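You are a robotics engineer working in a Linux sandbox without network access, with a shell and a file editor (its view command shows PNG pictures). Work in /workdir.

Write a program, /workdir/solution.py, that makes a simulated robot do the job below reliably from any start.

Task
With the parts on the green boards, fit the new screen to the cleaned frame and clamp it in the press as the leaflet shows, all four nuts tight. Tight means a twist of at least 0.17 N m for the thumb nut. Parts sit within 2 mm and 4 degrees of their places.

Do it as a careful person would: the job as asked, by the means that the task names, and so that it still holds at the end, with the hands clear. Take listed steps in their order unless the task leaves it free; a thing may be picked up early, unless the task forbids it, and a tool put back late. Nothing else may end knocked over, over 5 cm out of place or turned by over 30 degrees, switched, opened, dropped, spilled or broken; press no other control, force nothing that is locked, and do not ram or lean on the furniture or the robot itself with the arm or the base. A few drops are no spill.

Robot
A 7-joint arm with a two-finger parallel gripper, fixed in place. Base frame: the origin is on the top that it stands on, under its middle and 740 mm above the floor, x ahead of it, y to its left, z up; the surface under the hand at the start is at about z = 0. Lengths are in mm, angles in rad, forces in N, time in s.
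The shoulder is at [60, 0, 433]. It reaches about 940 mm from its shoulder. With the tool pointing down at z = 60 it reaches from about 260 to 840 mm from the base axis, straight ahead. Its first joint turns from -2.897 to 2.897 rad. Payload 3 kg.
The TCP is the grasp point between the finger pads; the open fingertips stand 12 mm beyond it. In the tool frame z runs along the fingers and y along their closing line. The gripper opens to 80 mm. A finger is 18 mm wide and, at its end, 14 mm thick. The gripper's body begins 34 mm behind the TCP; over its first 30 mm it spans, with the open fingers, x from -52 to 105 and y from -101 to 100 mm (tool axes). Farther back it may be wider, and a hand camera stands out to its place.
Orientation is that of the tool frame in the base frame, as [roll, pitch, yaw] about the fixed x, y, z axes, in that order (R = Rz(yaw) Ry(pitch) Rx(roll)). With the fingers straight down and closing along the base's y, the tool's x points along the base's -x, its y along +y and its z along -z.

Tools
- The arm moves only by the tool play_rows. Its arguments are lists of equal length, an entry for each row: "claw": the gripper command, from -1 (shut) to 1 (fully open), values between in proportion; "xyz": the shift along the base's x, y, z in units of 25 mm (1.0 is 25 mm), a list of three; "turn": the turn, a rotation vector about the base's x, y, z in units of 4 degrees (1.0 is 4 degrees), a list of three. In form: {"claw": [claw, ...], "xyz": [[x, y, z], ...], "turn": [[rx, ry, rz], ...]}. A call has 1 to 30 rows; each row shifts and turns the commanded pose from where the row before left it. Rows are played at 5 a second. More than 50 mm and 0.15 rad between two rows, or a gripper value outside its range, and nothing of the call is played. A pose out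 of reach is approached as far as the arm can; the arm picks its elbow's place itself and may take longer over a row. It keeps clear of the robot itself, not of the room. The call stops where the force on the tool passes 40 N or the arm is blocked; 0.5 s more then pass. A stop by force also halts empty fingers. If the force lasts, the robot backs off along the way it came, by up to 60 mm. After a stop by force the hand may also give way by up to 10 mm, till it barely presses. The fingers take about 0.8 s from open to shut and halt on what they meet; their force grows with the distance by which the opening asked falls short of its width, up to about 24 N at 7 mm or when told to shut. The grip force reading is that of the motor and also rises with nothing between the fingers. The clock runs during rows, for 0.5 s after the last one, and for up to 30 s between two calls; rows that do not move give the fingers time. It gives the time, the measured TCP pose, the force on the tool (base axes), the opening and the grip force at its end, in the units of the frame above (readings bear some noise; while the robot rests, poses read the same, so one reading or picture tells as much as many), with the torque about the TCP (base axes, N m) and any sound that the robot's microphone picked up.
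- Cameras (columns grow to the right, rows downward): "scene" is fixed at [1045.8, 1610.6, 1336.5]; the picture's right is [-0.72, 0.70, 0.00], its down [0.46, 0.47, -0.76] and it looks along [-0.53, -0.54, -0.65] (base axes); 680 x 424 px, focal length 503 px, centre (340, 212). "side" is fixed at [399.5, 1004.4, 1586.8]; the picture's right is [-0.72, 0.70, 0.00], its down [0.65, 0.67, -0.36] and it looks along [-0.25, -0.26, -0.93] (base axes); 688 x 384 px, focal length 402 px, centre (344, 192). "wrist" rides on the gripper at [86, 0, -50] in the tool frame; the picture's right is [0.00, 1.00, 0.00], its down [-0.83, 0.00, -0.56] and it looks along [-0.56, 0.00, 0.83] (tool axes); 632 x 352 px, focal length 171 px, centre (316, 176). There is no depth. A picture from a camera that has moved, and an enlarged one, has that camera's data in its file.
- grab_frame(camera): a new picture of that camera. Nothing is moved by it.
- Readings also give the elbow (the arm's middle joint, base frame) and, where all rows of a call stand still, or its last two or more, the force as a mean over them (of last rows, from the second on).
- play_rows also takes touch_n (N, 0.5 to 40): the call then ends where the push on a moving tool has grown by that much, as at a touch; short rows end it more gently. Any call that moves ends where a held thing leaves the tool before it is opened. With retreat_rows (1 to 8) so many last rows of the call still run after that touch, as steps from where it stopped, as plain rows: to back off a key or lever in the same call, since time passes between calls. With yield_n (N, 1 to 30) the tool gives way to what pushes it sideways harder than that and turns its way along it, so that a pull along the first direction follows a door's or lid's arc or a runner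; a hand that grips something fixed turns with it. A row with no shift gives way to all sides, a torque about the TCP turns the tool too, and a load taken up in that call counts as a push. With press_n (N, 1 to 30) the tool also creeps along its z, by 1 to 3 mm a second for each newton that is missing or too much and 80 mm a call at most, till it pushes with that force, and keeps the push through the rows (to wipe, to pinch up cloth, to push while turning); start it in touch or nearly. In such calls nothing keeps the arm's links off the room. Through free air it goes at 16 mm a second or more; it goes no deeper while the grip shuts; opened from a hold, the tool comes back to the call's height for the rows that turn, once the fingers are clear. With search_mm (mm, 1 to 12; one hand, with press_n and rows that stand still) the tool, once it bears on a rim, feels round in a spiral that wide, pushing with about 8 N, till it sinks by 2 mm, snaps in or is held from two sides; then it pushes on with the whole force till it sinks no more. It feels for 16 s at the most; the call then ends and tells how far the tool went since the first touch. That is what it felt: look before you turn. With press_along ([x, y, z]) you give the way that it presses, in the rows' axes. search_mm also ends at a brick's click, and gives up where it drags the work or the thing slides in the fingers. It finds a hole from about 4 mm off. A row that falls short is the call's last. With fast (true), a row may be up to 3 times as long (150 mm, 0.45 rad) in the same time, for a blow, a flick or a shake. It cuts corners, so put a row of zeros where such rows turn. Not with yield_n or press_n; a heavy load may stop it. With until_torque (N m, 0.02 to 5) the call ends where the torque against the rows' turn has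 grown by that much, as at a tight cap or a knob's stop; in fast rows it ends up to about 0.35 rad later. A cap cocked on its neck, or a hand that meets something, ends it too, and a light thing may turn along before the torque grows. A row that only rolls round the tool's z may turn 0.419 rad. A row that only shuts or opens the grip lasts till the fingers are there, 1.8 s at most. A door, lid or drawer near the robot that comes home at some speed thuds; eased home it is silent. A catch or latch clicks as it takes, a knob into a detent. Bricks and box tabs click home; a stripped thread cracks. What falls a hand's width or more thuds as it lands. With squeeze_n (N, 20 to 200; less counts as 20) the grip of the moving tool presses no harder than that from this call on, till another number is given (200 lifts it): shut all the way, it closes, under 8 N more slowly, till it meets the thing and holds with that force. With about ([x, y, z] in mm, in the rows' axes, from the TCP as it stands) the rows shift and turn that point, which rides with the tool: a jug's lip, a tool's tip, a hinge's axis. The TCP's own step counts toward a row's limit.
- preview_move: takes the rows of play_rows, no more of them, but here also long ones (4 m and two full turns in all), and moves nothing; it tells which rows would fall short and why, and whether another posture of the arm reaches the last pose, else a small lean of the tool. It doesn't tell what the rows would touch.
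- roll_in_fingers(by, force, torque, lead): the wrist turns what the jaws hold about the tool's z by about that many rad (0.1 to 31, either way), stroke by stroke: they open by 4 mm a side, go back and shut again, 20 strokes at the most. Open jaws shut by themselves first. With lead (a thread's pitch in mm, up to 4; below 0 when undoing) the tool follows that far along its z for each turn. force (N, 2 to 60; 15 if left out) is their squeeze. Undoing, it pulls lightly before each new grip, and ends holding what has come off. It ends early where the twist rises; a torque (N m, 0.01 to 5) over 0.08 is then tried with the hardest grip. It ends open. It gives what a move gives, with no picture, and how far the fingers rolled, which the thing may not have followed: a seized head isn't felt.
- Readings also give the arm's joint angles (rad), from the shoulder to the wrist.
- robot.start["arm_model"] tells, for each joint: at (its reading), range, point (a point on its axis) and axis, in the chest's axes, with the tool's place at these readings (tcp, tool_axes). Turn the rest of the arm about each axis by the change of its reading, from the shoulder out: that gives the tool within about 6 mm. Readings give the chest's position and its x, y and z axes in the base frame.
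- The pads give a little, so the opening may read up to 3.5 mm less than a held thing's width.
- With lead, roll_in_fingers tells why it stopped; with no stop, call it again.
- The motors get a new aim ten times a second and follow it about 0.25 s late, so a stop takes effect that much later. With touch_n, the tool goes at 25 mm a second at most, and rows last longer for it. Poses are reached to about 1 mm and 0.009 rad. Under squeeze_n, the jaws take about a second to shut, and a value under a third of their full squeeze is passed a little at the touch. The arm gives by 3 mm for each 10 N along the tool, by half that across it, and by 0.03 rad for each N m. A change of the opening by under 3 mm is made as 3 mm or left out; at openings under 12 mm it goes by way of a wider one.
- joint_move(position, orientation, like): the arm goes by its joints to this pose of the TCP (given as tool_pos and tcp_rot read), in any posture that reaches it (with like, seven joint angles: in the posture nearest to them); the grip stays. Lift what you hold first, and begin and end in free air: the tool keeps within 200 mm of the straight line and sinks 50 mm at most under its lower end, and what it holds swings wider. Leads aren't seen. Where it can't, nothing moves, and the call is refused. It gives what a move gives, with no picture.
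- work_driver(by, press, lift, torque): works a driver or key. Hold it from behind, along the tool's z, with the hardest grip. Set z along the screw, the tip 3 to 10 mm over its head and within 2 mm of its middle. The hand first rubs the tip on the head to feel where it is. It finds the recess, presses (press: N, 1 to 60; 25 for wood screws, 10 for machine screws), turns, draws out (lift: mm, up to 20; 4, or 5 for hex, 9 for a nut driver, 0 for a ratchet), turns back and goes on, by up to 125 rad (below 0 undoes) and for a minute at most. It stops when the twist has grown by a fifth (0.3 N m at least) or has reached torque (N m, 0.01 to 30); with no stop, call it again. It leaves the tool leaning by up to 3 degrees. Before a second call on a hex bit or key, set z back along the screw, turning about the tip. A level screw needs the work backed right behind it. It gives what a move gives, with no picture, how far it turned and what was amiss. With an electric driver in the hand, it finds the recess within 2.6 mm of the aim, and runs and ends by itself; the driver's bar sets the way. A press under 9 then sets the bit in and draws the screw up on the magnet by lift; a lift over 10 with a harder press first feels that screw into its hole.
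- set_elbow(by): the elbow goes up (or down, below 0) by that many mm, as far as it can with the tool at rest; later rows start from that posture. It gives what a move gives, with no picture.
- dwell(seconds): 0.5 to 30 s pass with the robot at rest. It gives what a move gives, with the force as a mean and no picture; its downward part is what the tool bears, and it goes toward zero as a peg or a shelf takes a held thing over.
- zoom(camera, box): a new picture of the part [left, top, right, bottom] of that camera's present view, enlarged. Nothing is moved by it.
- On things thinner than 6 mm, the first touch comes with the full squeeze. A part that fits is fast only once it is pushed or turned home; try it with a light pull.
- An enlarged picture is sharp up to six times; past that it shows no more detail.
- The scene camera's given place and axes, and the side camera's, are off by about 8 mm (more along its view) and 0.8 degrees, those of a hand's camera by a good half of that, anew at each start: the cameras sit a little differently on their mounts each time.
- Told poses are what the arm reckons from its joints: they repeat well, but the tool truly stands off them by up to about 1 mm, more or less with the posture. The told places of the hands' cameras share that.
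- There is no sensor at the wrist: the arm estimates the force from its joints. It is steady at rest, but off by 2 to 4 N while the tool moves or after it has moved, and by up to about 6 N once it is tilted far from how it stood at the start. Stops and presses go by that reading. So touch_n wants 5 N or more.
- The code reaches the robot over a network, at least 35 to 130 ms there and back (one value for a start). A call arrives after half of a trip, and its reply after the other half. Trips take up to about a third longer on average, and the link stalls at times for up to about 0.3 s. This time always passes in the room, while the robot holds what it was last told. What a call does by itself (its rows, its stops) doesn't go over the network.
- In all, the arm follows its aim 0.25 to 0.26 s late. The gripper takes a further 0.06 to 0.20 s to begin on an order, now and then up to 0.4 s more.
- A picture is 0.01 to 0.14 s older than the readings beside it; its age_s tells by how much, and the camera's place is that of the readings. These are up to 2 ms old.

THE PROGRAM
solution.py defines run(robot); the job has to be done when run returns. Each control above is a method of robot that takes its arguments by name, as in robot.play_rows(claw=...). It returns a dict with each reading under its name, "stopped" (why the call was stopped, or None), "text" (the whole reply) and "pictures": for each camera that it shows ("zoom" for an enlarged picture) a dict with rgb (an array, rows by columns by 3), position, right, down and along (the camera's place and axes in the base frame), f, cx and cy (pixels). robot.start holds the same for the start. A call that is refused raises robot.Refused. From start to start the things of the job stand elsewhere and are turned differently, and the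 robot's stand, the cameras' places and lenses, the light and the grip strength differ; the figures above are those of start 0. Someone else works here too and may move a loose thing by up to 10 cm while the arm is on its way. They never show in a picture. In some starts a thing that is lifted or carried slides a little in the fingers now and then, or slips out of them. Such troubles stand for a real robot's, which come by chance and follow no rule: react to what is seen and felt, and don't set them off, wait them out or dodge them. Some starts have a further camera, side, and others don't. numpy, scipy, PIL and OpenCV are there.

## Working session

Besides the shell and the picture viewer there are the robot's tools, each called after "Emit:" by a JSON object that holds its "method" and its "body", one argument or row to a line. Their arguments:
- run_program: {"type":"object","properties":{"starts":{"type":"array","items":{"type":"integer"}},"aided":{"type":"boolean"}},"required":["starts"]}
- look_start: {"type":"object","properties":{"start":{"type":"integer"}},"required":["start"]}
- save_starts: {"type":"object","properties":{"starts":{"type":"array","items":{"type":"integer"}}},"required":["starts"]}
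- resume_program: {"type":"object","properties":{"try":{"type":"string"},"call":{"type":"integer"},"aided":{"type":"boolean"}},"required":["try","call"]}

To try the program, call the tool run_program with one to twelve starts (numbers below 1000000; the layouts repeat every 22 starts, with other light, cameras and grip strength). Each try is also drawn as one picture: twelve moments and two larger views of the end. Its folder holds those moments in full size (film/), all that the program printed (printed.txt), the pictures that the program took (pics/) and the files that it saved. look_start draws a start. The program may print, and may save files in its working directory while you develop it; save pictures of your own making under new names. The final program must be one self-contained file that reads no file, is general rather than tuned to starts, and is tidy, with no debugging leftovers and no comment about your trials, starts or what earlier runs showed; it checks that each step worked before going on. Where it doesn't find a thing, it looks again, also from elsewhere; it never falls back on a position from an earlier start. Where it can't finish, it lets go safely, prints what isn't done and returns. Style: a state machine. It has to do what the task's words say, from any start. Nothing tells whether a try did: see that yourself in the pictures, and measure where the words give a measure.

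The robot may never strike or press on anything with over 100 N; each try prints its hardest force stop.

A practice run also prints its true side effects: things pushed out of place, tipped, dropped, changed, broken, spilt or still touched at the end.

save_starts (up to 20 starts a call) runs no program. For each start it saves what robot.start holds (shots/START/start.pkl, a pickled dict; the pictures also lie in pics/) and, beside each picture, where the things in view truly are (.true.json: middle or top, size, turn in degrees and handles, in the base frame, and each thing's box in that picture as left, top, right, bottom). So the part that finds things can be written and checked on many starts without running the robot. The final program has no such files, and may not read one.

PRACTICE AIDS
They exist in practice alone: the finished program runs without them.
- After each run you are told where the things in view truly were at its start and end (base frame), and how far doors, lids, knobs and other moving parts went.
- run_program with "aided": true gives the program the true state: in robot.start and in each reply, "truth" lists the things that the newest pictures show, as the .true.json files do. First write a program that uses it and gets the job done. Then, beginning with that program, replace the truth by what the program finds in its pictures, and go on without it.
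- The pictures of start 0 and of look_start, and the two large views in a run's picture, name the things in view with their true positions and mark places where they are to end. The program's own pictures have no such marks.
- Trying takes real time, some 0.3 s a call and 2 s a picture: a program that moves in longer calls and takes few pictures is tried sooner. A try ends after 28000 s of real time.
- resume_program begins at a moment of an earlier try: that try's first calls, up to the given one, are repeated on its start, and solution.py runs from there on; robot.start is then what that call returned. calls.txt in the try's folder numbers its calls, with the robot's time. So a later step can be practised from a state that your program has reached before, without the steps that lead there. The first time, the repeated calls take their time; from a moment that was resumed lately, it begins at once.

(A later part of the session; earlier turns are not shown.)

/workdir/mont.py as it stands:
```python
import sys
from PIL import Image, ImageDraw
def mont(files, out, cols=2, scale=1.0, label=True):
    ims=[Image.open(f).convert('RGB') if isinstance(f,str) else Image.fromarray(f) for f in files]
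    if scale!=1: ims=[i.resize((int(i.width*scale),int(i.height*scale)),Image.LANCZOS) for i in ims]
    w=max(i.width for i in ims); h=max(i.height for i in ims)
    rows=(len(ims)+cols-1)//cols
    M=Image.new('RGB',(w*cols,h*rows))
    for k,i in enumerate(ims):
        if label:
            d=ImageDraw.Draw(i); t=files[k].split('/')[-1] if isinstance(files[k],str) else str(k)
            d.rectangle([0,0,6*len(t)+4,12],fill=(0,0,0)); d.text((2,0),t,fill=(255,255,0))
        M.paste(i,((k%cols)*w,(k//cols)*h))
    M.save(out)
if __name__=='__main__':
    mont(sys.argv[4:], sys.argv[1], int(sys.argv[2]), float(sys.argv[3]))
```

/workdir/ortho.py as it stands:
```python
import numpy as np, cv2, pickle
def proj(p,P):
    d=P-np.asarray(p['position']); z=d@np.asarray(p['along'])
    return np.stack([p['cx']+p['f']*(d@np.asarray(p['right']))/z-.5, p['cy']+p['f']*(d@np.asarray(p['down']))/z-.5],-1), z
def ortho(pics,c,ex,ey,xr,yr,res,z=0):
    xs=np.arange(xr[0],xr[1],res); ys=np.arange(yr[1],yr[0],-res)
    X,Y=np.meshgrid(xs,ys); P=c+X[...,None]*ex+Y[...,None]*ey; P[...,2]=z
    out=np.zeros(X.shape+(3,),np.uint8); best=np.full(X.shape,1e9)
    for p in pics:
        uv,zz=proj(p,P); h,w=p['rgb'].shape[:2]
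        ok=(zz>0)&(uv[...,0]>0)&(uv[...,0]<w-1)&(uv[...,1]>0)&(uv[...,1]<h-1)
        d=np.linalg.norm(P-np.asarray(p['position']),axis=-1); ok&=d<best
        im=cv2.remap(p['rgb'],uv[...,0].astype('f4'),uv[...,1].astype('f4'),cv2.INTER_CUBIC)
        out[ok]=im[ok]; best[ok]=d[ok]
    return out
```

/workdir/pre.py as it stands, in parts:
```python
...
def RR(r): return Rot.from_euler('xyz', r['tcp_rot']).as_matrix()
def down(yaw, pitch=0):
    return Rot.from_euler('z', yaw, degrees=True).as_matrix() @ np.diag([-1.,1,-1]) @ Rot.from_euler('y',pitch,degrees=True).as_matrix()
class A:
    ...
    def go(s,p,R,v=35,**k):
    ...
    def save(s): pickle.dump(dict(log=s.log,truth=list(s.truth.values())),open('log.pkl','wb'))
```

View /workdir/v/a.png

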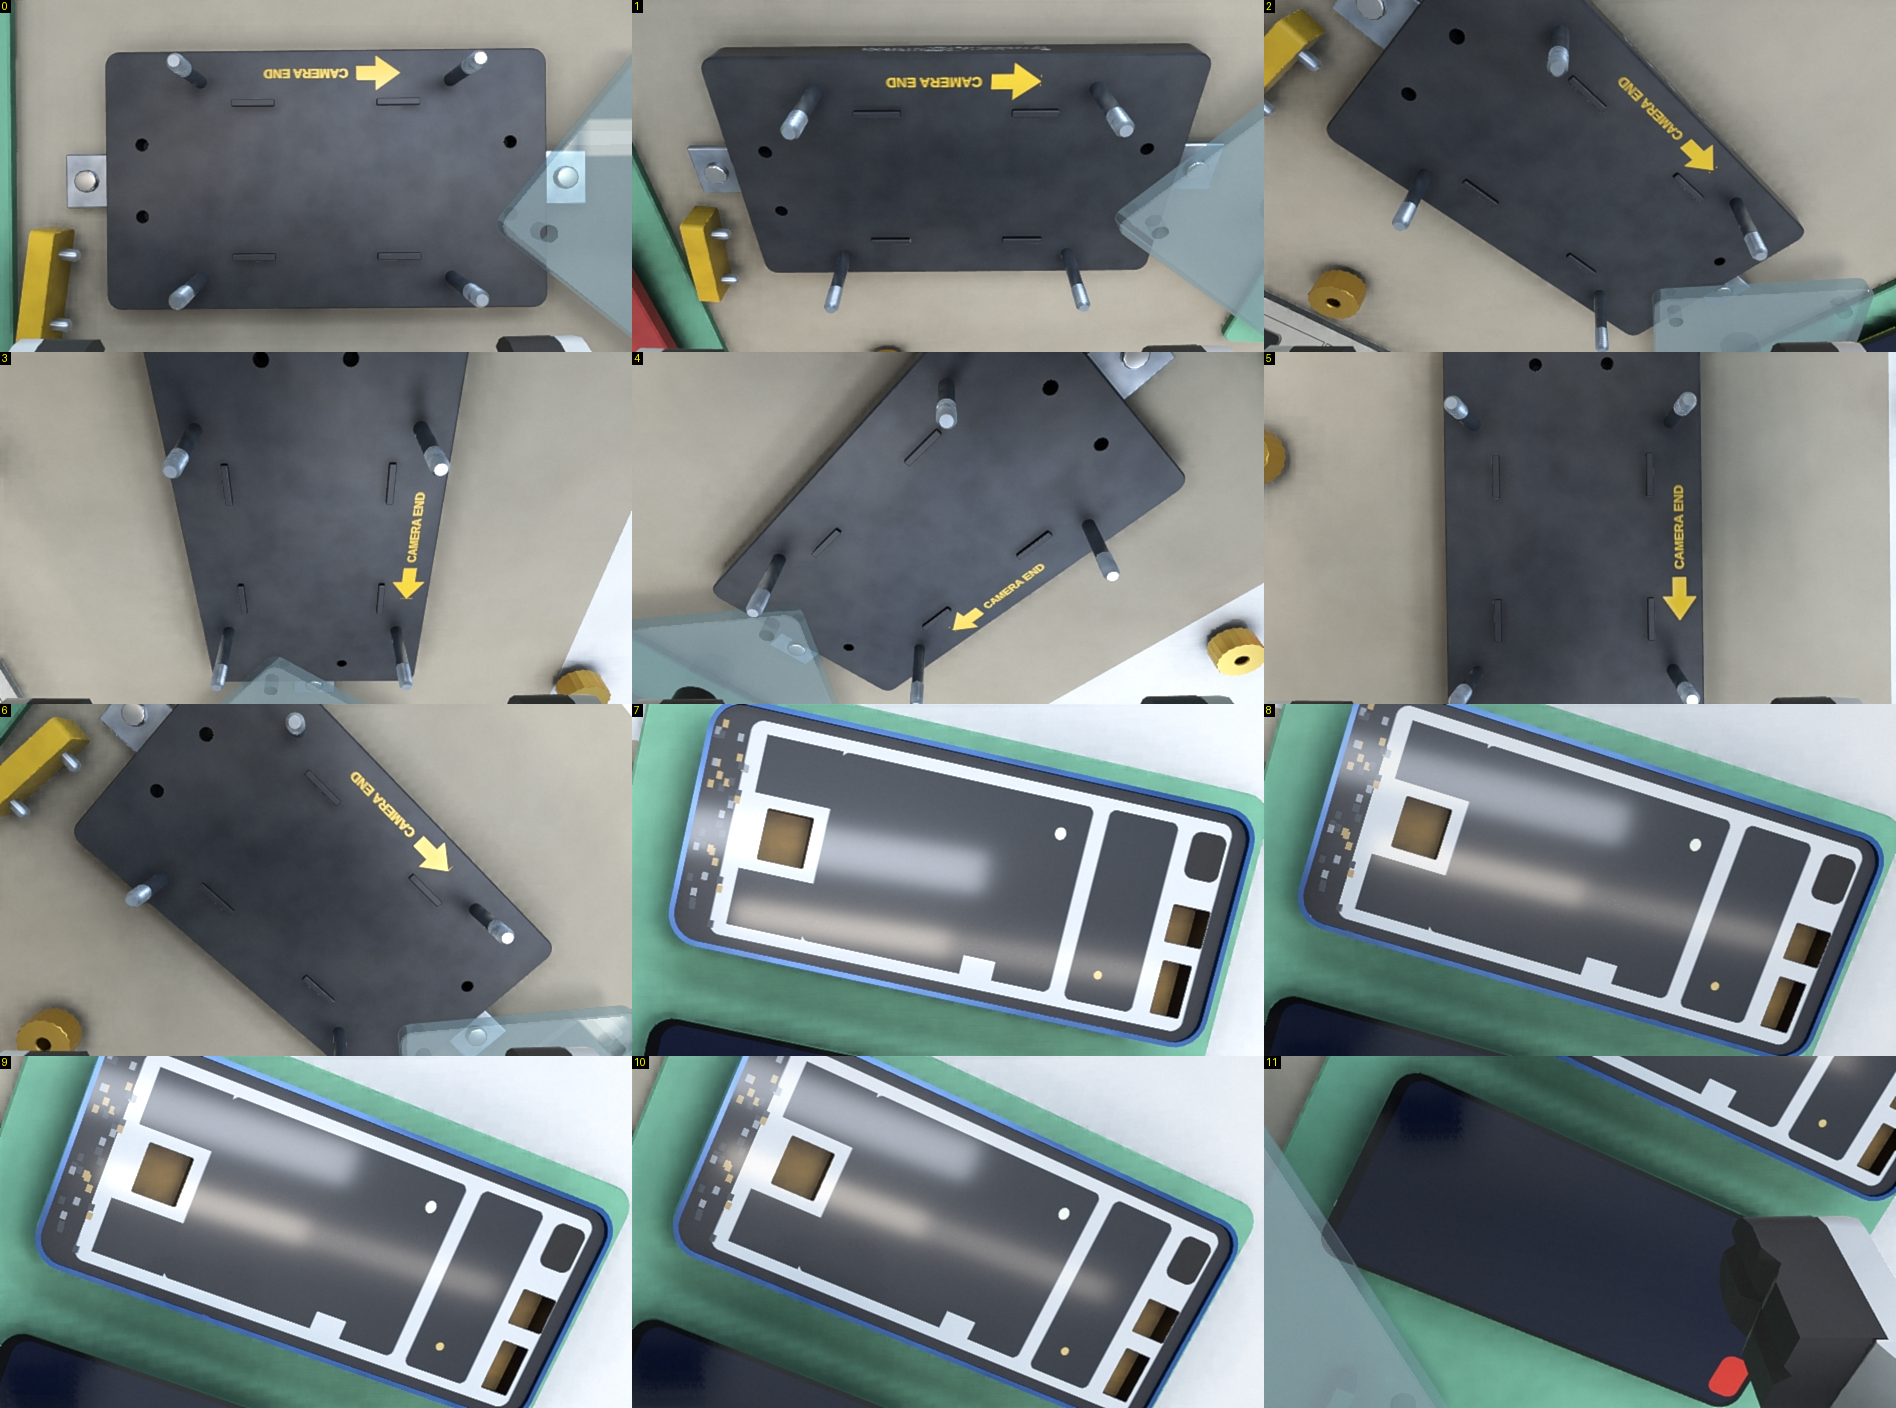

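View /workdir/v/b.png

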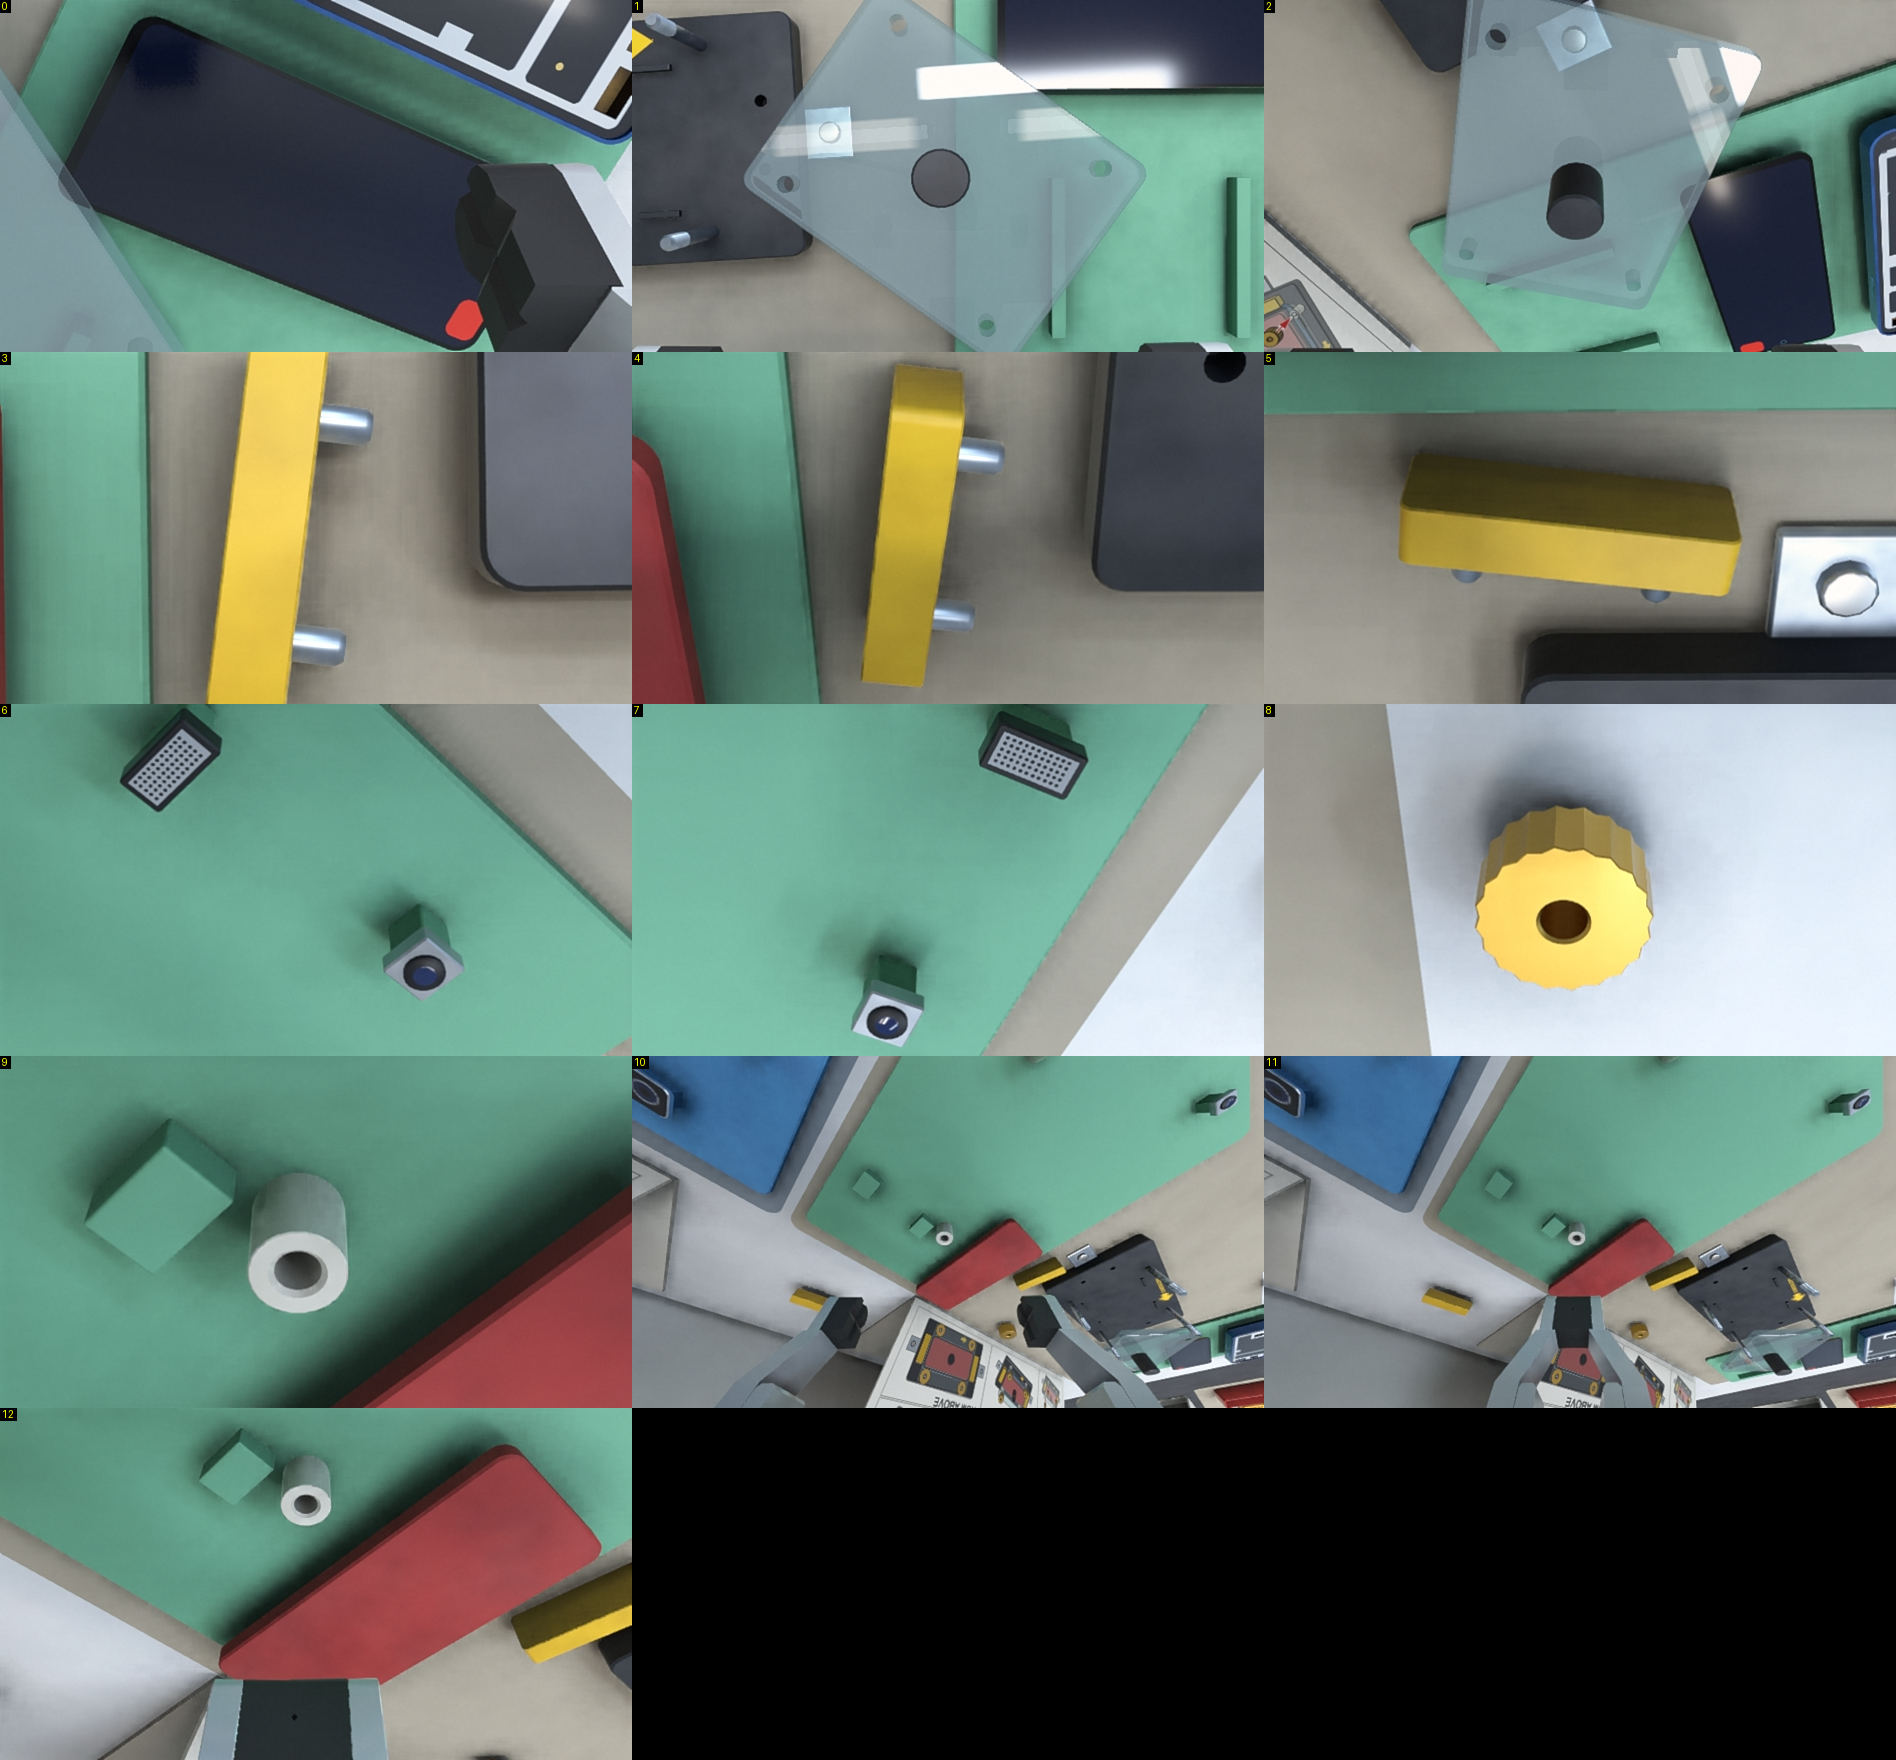

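```bash
cd /workdir; cat pre.py > solution.py; cat >> solution.py <<'EOF'
def zoomat(a,cam,P,w):
    p=a.r.start['pictures'][cam]; d=np.array(P)-p['position']; z=d@p['along']
    u=p['cx']+p['f']*(d@p['right'])/z; v=p['cy']+p['f']*(d@p['down'])/z; h=w*.6
    r=a.r.zoom(camera=cam,box=[u-w/2,v-h/2,u+w/2,v+h/2]); a.log.append(dict(pic=r['pictures']['zoom'],pose={k:v for k,v in a.last.items() if k not in('pictures','truth')}))
def run(robot):
    a=A(robot)
    zoomat(a,'scene',[30,0,80],200); zoomat(a,'side',[30,0,80],200)
    P=np.array([450,480,300.])
    c=robot.start['pictures']['scene']['position']; az=np.degrees(np.arctan2(*(c-P)[1::-1]))
    a.go(P,down(az-90,0)); zoomat(a,'scene',P+[0,0,100],200);zoomat(a,'side',P+[0,0,100],200)
    # closing axis toward the camera
    al=(c-P)/np.linalg.norm(c-P); x=np.cross(al,[0,0,-1.]); x/=np.linalg.norm(x); R=np.c_[x,al,np.cross(x,al)]
    a.go(P,R); zoomat(a,'scene',P+[0,0,70],140)
    a.go([400,350,100],down(45)); print(a.last['text'])
    for d in ([.3,0,0],[.3,0,0],[0,.3,0],[0,.3,0],[0,0,.3],[0,0,.3],[-.3,0,0],[-.3,0,0],[1,0,0],[0,0,-1],[0,0,0],[0,0,0],[0,-3,0],[0,0,0]):
        p0=np.array(a.last['tool_pos'])
        a.last=robot.play_rows(claw=[1],xyz=[list(np.array(d)/25)],turn=[[0,0,0]])
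        print(d,np.array(a.last['tool_pos'])-p0,a.last['tool_pos'],a.last['tcp_rot'],a.last['ft_force'],a.last['t'])
    for i in range(2):
        r=robot.dwell(seconds=1); print(r['tool_pos'],r['tcp_rot'],r['ft_force'])
    for c in (0.5,0,-.5,-.6,-.7,-.75,-.8,-.9,-1,-.7):
        r=robot.play_rows(claw=[c],xyz=[[0,0,0]],turn=[[0,0,0]]); print(c,r['opening'],r['finger_force'],r['t'])
    r=robot.preview_move(claw=[1,1],xyz=[[10,8,-3],[2,2,0]],turn=[[0,0,0]]*2); print(r['text'])
    r=robot.joint_move(position=[400,300,150],orientation=[3.1416,0,2.0]); print(r['text'])
    a.save()
EOF
```

```text
(no output)
```

Emit:
{"method": "run_program", "body": {
  "starts": [7]
}}

```text
start 7: the program ran to its end; ended at 38 s after 36 calls; force stops 0; side effects: none; picture: runs/007_start7/film.png
truly, at the start (base frame, mm): cleaned phone frame middle [663.0, 550.0, 17.0], turned -138.0 degrees; selfie camera middle [364.0, 234.0, 15.0], turned -135.0 degrees; earpiece middle [329.0, 199.0, 15.0], turned -135.0 degrees; replacement screen middle [715.0, 492.0, 14.0], turned -138.0 degrees; pressure pad middle [500.0, 101.0, 17.0], turned -45.0 degrees; press plate middle [691.0, 382.0, 29.0], turned -174.0 degrees; end stop middle [516.0, 175.0, 8.0], turned -144.0 degrees; end stop middle [555.0, -83.0, 9.0], turned 142.0 degrees; stop sleeve middle [455.0, 73.0, 13.0], turned -69.0 degrees; stop sleeve middle [339.0, 124.0, 13.0], turned -119.0 degrees; stop sleeve middle [277.0, 93.0, 7.0], turned 136.0 degrees; thumb nut middle [534.0, 470.0, 8.0], turned -112.0 degrees; thumb nut middle [634.0, 163.0, 8.0], turned 151.0 degrees; thumb nut middle [409.0, 365.0, 8.0], turned -5.0 degrees; thumb nut middle [286.0, 254.0, 8.0], turned -99.0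 degrees; wide green parts board middle [412.0, 115.0, 7.0], turned -135.0 degrees
truly, at the end (base frame, mm): cleaned phone frame middle [663.0, 550.0, 17.0], turned -138.0 degrees; selfie camera middle [364.0, 234.0, 15.0], turned -135.0 degrees; earpiece middle [329.0, 199.0, 15.0], turned -135.0 degrees; fingerprint reader middle [251.0, 307.0, 2.0], turned 11.0 degrees; replacement screen middle [715.0, 492.0, 14.0], turned -138.0 degrees; pressure pad middle [500.0, 101.0, 17.0], turned -45.0 degrees; press plate middle [691.0, 382.0, 29.0], turned -174.0 degrees; end stop middle [516.0, 175.0, 8.0], turned -144.0 degrees; end stop middle [555.0, -83.0, 9.0], turned 142.0 degrees; stop sleeve middle [455.0, 73.0, 13.0], turned -69.0 degrees; stop sleeve middle [339.0, 124.0, 13.0], turned -119.0 degrees; stop sleeve middle [277.0, 93.0, 7.0], turned 136.0 degrees; stop sleeve middle [232.0, 274.0, 8.0], turned 151.0 degrees; thumb nut middle [534.0, 470.0, 8.0], turned -112.0 degrees; thumb nut middle [634.0, 163.0, 8.0], turned 151.0 degrees; thumb nut middle [409.0, 365.0, 8.0], turned -5.0 degrees
6, 349.5, 98.6]
tcp_rot: [3.136, 0.007, -2.353]
ft_force: [0.0, -0.9, 0.3]
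ft_torque: [0.18, 0.02, -0.06]
opening: 79.9
finger_force: 0.1
joint angles: [0.379, 0.585, 0.318, 2.344, -0.632, 0.283, 0.469]
elbow: [273.0, 113.1, 652.9]
joints allow a turn about the tool's z of: [2.793, -4.538]
chest position: [0.1, -0.1, 433.0]
chest axes: [[1.0, 0.0, 0.0], [0.0, 1.0, 0.0], [0.0, 0.0, 1.0]]
[0.3, 0, 0] [0.1 0.1 0.2] [399.7, 349.6, 98.8] [3.135, 0.007, -2.355] [0.1, -1.1, 0.0] 9.3
[0.3, 0, 0] [-0.1  0.   0. ] [399.6, 349.6, 98.8] [3.135, 0.007, -2.355] [0.1, -1.1, 0.0] 10.1
[0, 0.3, 0] [ 0.8  0.3 -0.1] [400.4, 349.9, 98.7] [3.135, 0.007, -2.355] [-0.3, -1.2, -0.1] 11.0
[0, 0.3, 0] [-0.1 -0.1  0. ] [400.3, 349.8, 98.7] [3.135, 0.007, -2.355] [-0.3, -1.2, -0.1] 11.8
[0, 0, 0.3] [0.  0.1 0. ] [400.3, 349.9, 98.7] [3.135, 0.007, -2.355] [-0.3, -1.1, -0.1] 12.6
[0, 0, 0.3] [-0.4  0.3  0.5] [399.9, 350.2, 99.2] [3.134, 0.007, -2.356] [-0.1, -0.4, -0.5] 13.5
[-0.3, 0, 0] [0.  0.1 0. ] [399.9, 350.3, 99.2] [3.134, 0.007, -2.356] [0.0, -0.4, -0.3] 14.3
[-0.3, 0, 0] [0. 0. 0.] [399.9, 350.3, 99.2] [3.135, 0.007, -2.354] [0.0, -0.4, -0.3] 15.1
[1, 0, 0] [0. 0. 0.] [399.9, 350.3, 99.2] [3.135, 0.007, -2.354] [0.0, -0.4, -0.3] 15.9
[0, 0, -1] [ 0.   0.1 -1.3] [399.9, 350.4, 97.9] [3.135, 0.007, -2.354] [0.1, -0.3, -0.5] 16.8
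[0, 0, 0] [0.1 0.  0.2] [400.0, 350.4, 98.1] [3.135, 0.007, -2.354] [0.1, -0.4, -0.5] 17.6
[0, 0, 0] [0. 0. 0.] [400.0, 350.4, 98.1] [3.135, 0.007, -2.354] [0.1, -0.3, -0.5] 18.4
[0, -3, 0] [ 0.4 -3.4  0.1] [400.4, 347.0, 98.2] [3.135, 0.007, -2.354] [0.0, -0.2, -0.5] 19.2
[0, 0, 0] [-0.3  0.5 -0.1] [400.1, 347.5, 98.1] [3.135, 0.007, -2.354] [-0.2, -0.3, -0.3] 20.1
[400.1, 347.5, 98.2] [3.135, 0.007, -2.354] [-0.1, -0.4, -0.3]
[400.1, 347.5, 98.2] [3.135, 0.007, -2.354] [-0.2, -0.3, -0.3]
0.5 59.9 0.1 24.4
0 40.0 0.1 25.4
-0.5 20.0 0.0 26.4
-0.6 15.9 0.1 27.8
-0.7 11.9 0.1 29.1
-0.75 10.0 0.1 30.6
-0.8 8.1 0.1 31.9
-0.9 4.6 0.3 33.1
-1 0.0 18.4 34.1
-0.7 11.9 0.0 35.1
would fall short: row 1, 2 (row 1: the arm is stretched; short by 25.0 mm and 0.0 rad; no clear posture reaches the last pose from here)
t: 37.5
tool_pos: [400.2, 300.1, 150.4]
tcp_rot: [3.141, -0.001, 2.002]
ft_force: [0.6, -0.4, -0.3]
ft_torque: [-0.02, 0.19, -0.1]
opening: 11.9
finger_force: 0.1
joint angles: [1.138, 0.363, -0.342, 2.517, 0.412, 0.304, 1.564]
elbow: [162.8, 155.9, 701.0]
chest position: [0.1, -0.1, 433.0]
chest axes: [[1.0, 0.0, 0.0], [0.0, 1.0, 0.0], [0.0, 0.0, 1.0]]
```

```bash
cd /workdir; cat runs/007_start7/printed.txt | head -30; python3 - <<'EOF'
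import pickle
from mont import mont
L=pickle.load(open('runs/007_start7/log.pkl','rb'))
ims=[l['pic']['rgb'] for l in L['log']]
mont(ims,'v/a.png',3,1)
EOF
```

```text
t: 8.5
tool_pos: [399.6, 349.5, 98.6]
tcp_rot: [3.136, 0.007, -2.353]
ft_force: [0.0, -0.9, 0.3]
ft_torque: [0.18, 0.02, -0.06]
opening: 79.9
finger_force: 0.1
joint angles: [0.379, 0.585, 0.318, 2.344, -0.632, 0.283, 0.469]
elbow: [273.0, 113.1, 652.9]
joints allow a turn about the tool's z of: [2.793, -4.538]
chest position: [0.1, -0.1, 433.0]
chest axes: [[1.0, 0.0, 0.0], [0.0, 1.0, 0.0], [0.0, 0.0, 1.0]]
[0.3, 0, 0] [0.1 0.1 0.2] [399.7, 349.6, 98.8] [3.135, 0.007, -2.355] [0.1, -1.1, 0.0] 9.3
[0.3, 0, 0] [-0.1  0.   0. ] [399.6, 349.6, 98.8] [3.135, 0.007, -2.355] [0.1, -1.1, 0.0] 10.1
[0, 0.3, 0] [ 0.8  0.3 -0.1] [400.4, 349.9, 98.7] [3.135, 0.007, -2.355] [-0.3, -1.2, -0.1] 11.0
[0, 0.3, 0] [-0.1 -0.1  0. ] [400.3, 349.8, 98.7] [3.135, 0.007, -2.355] [-0.3, -1.2, -0.1] 11.8
[0, 0, 0.3] [0.  0.1 0. ] [400.3, 349.9, 98.7] [3.135, 0.007, -2.355] [-0.3, -1.1, -0.1] 12.6
[0, 0, 0.3] [-0.4  0.3  0.5] [399.9, 350.2, 99.2] [3.134, 0.007, -2.356] [-0.1, -0.4, -0.5] 13.5
[-0.3, 0, 0] [0.  0.1 0. ] [399.9, 350.3, 99.2] [3.134, 0.007, -2.356] [0.0, -0.4, -0.3] 14.3
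[-0.3, 0, 0] [0. 0. 0.] [399.9, 350.3, 99.2] [3.135, 0.007, -2.354] [0.0, -0.4, -0.3] 15.1
[1, 0, 0] [0. 0. 0.] [399.9, 350.3, 99.2] [3.135, 0.007, -2.354] [0.0, -0.4, -0.3] 15.9
[0, 0, -1] [ 0.   0.1 -1.3] [399.9, 350.4, 97.9] [3.135, 0.007, -2.354] [0.1, -0.3, -0.5] 16.8
[0, 0, 0] [0.1 0.  0.2] [400.0, 350.4, 98.1] [3.135, 0.007, -2.354] [0.1, -0.4, -0.5] 17.6
[0, 0, 0] [0. 0. 0.] [400.0, 350.4, 98.1] [3.135, 0.007, -2.354] [0.1, -0.3, -0.5] 18.4
[0, -3, 0] [ 0.4 -3.4  0.1] [400.4, 347.0, 98.2] [3.135, 0.007, -2.354] [0.0, -0.2, -0.5] 19.2
[0, 0, 0] [-0.3  0.5 -0.1] [400.1, 347.5, 98.1] [3.135, 0.007, -2.354] [-0.2, -0.3, -0.3] 20.1
[400.1, 347.5, 98.2] [3.135, 0.007, -2.354] [-0.1, -0.4, -0.3]
[400.1, 347.5, 98.2] [3.135, 0.007, -2.354] [-0.2, -0.3, -0.3]
0.5 59.9 0.1 24.4
0 40.0 0.1 25.4
```

View /workdir/v/a.png

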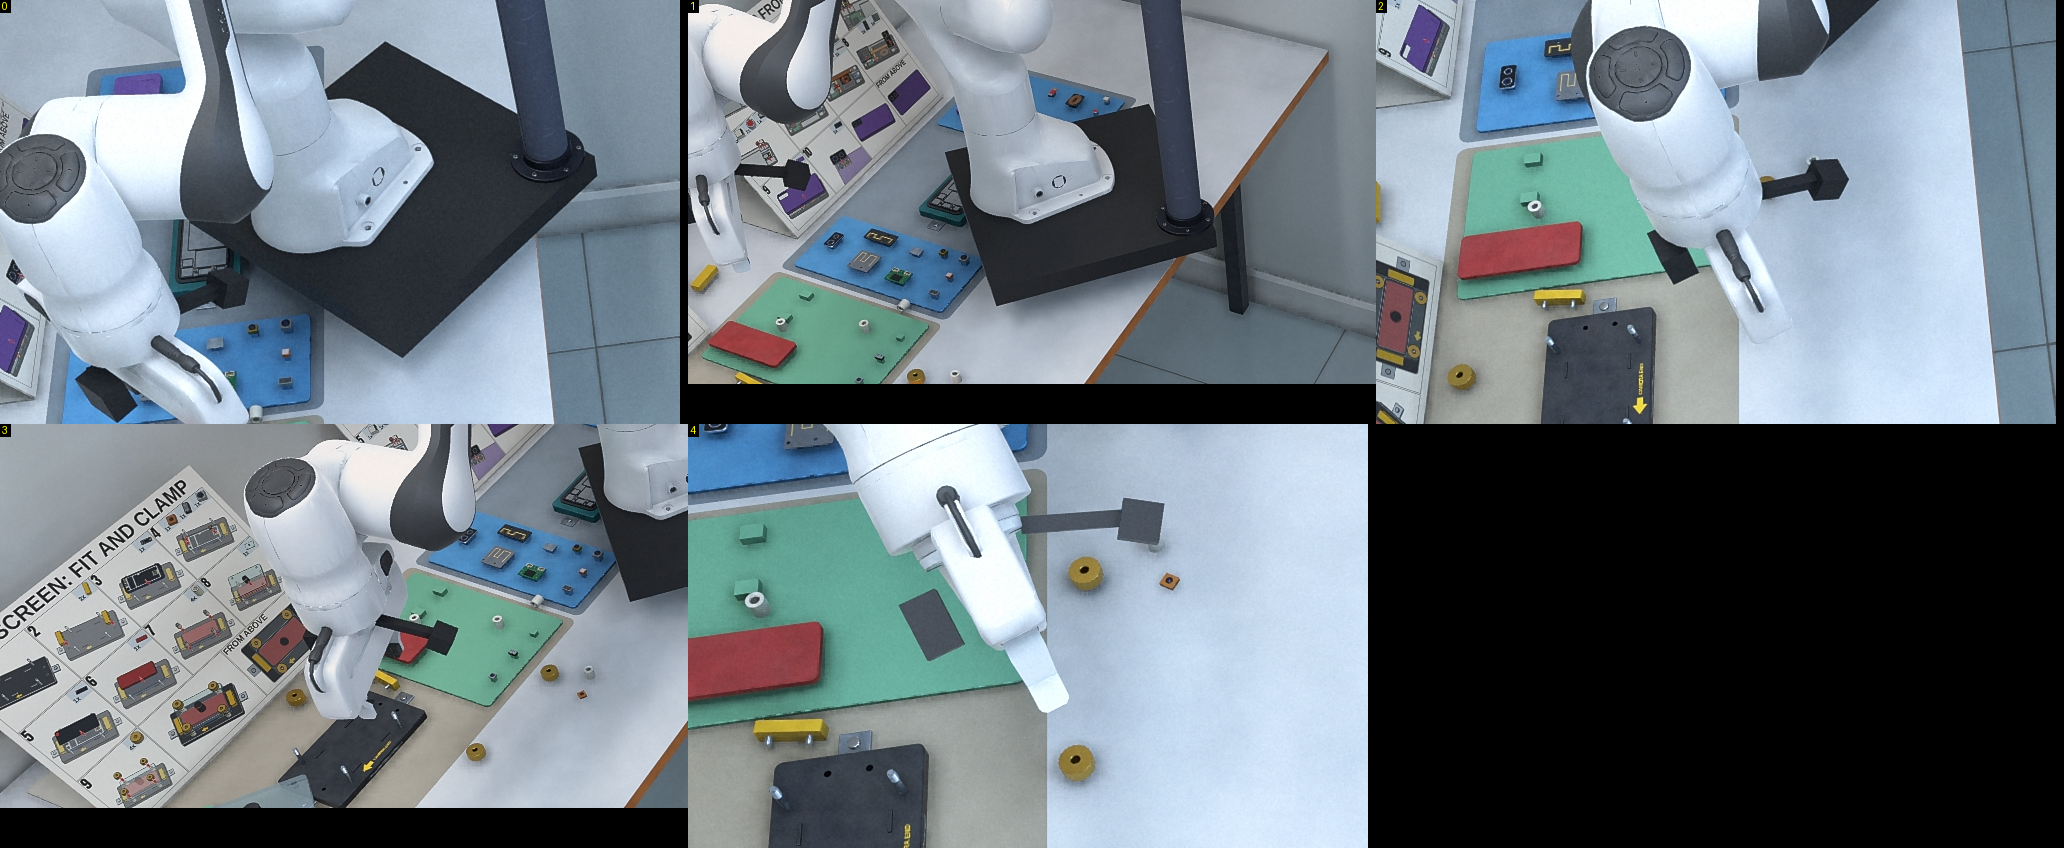

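```bash
cd /workdir; cat > grid.py <<'EOF'
import numpy as np, cv2
from ortho import proj
def plane(p,o,ex,ey,xr,yr,res,step=None):
    xs=np.arange(xr[0],xr[1],res); ys=np.arange(yr[1],yr[0],-res)
    X,Y=np.meshgrid(xs,ys); P=np.asarray(o)+X[...,None]*np.asarray(ex)+Y[...,None]*np.asarray(ey)
    uv,z=proj(p,P)
    im=cv2.remap(p['rgb'],uv[...,0].astype('f4'),uv[...,1].astype('f4'),cv2.INTER_CUBIC)
    if step:
        ov=im.copy()
        for x in np.arange(np.ceil(xr[0]/step)*step,xr[1],step):
            u=int(round((x-xr[0])/res)); cv2.line(ov,(u,0),(u,im.shape[0]),(255,0,255),1); cv2.putText(im,f'{x:g}',(u+2,10),0,.35,(255,0,0))
        for y in np.arange(np.ceil(yr[0]/step)*step,yr[1],step):
            v=int(round((yr[1]-y)/res)); cv2.line(ov,(0,v),(im.shape[1],v),(255,0,255),1); cv2.putText(im,f'{y:g}',(2,v-2),0,.35,(255,0,0))
        im=cv2.addWeighted(im,.75,ov,.25,0)
    return im
EOF
python3 - <<'EOF'
import pickle
from grid import *
from mont import mont
from pre import RR
L=pickle.load(open('runs/007_start7/log.pkl','rb'))['log']
l=L[4]; R=RR(l['pose']); p=np.array(l['pose']['tool_pos'])
a=plane(l['pic'],p,R[:,0],-R[:,2],(-140,160),(-30,230),.45,20)
b=plane(L[0]['pic'],[0,0,100],[1,0,0],[0,1,0],(-260,220),(-210,210),.75,50)
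c=plane(L[1]['pic'],[0,0,100],[1,0,0],[0,1,0],(-260,220),(-210,210),.75,50)
mont([a,b,c],'v/a.png',3,1)
print(p,R)
EOF
```

```text
[450.4 480.1 301.5] [[-0.92  0.21  0.32]
 [ 0.39  0.51  0.77]
 [ 0.    0.84 -0.55]]
```

View /workdir/v/a.png

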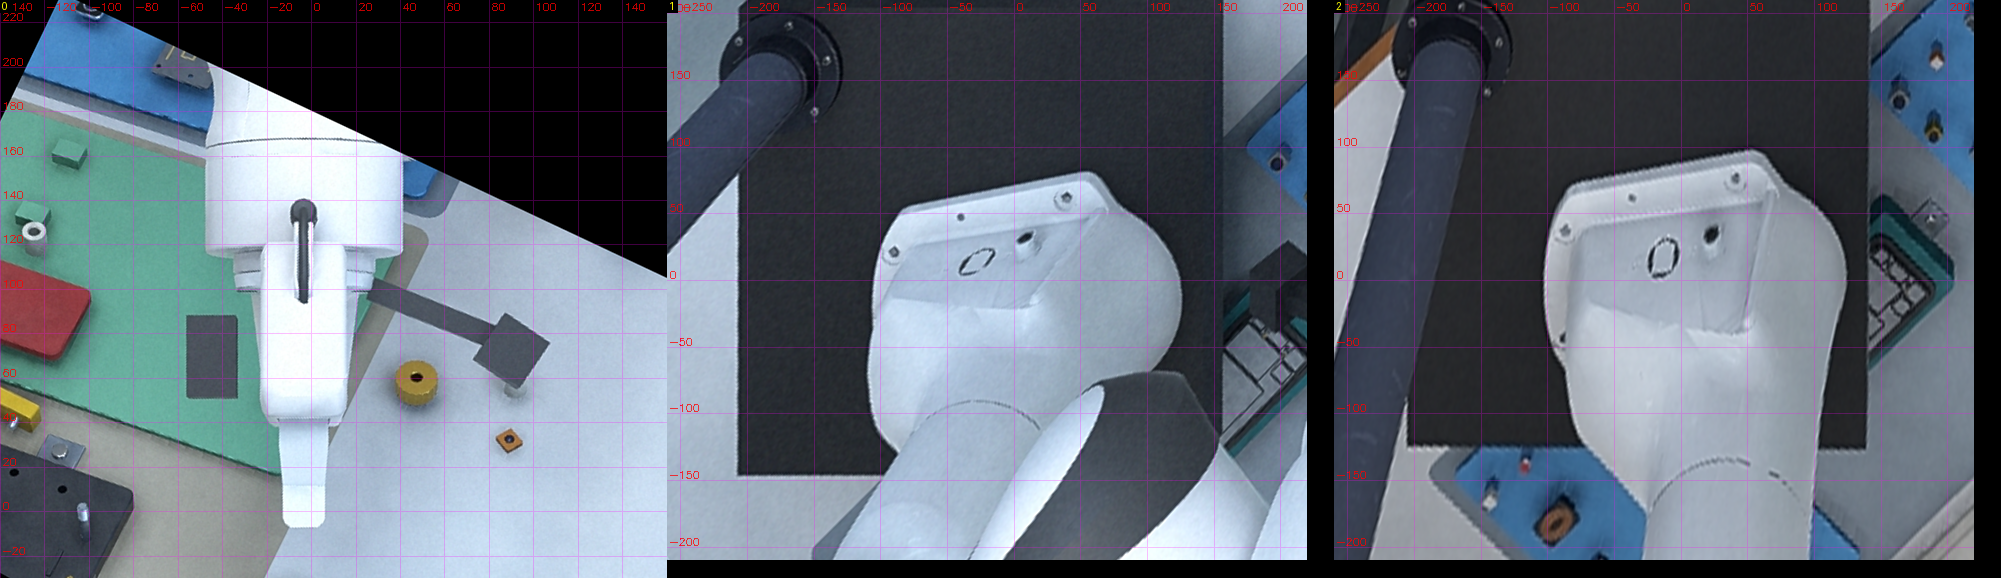

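```bash
cd /workdir; python3 - <<'EOF'
import pickle
from grid import *
from mont import mont
L=pickle.load(open('runs/006_start7/log.pkl','rb'))['log']
u=np.array([1,1,0])/2**.5; v=np.array([-1,1,0])/2**.5
a=plane(L[1]['pic'],[561,286,12],u,v,(-125,125),(-65,65),.14,10)
y=np.radians(42); u=np.array([np.cos(y),np.sin(y),0]); v=np.array([-u[1],u[0],0])
b=plane(L[8]['pic'],[663,550,19.5],u,v,(-75,75),(-36,36),.084,5)
mont([a,b],'v/a.png',1,1,False)
EOF
```

```text
(no output)
```

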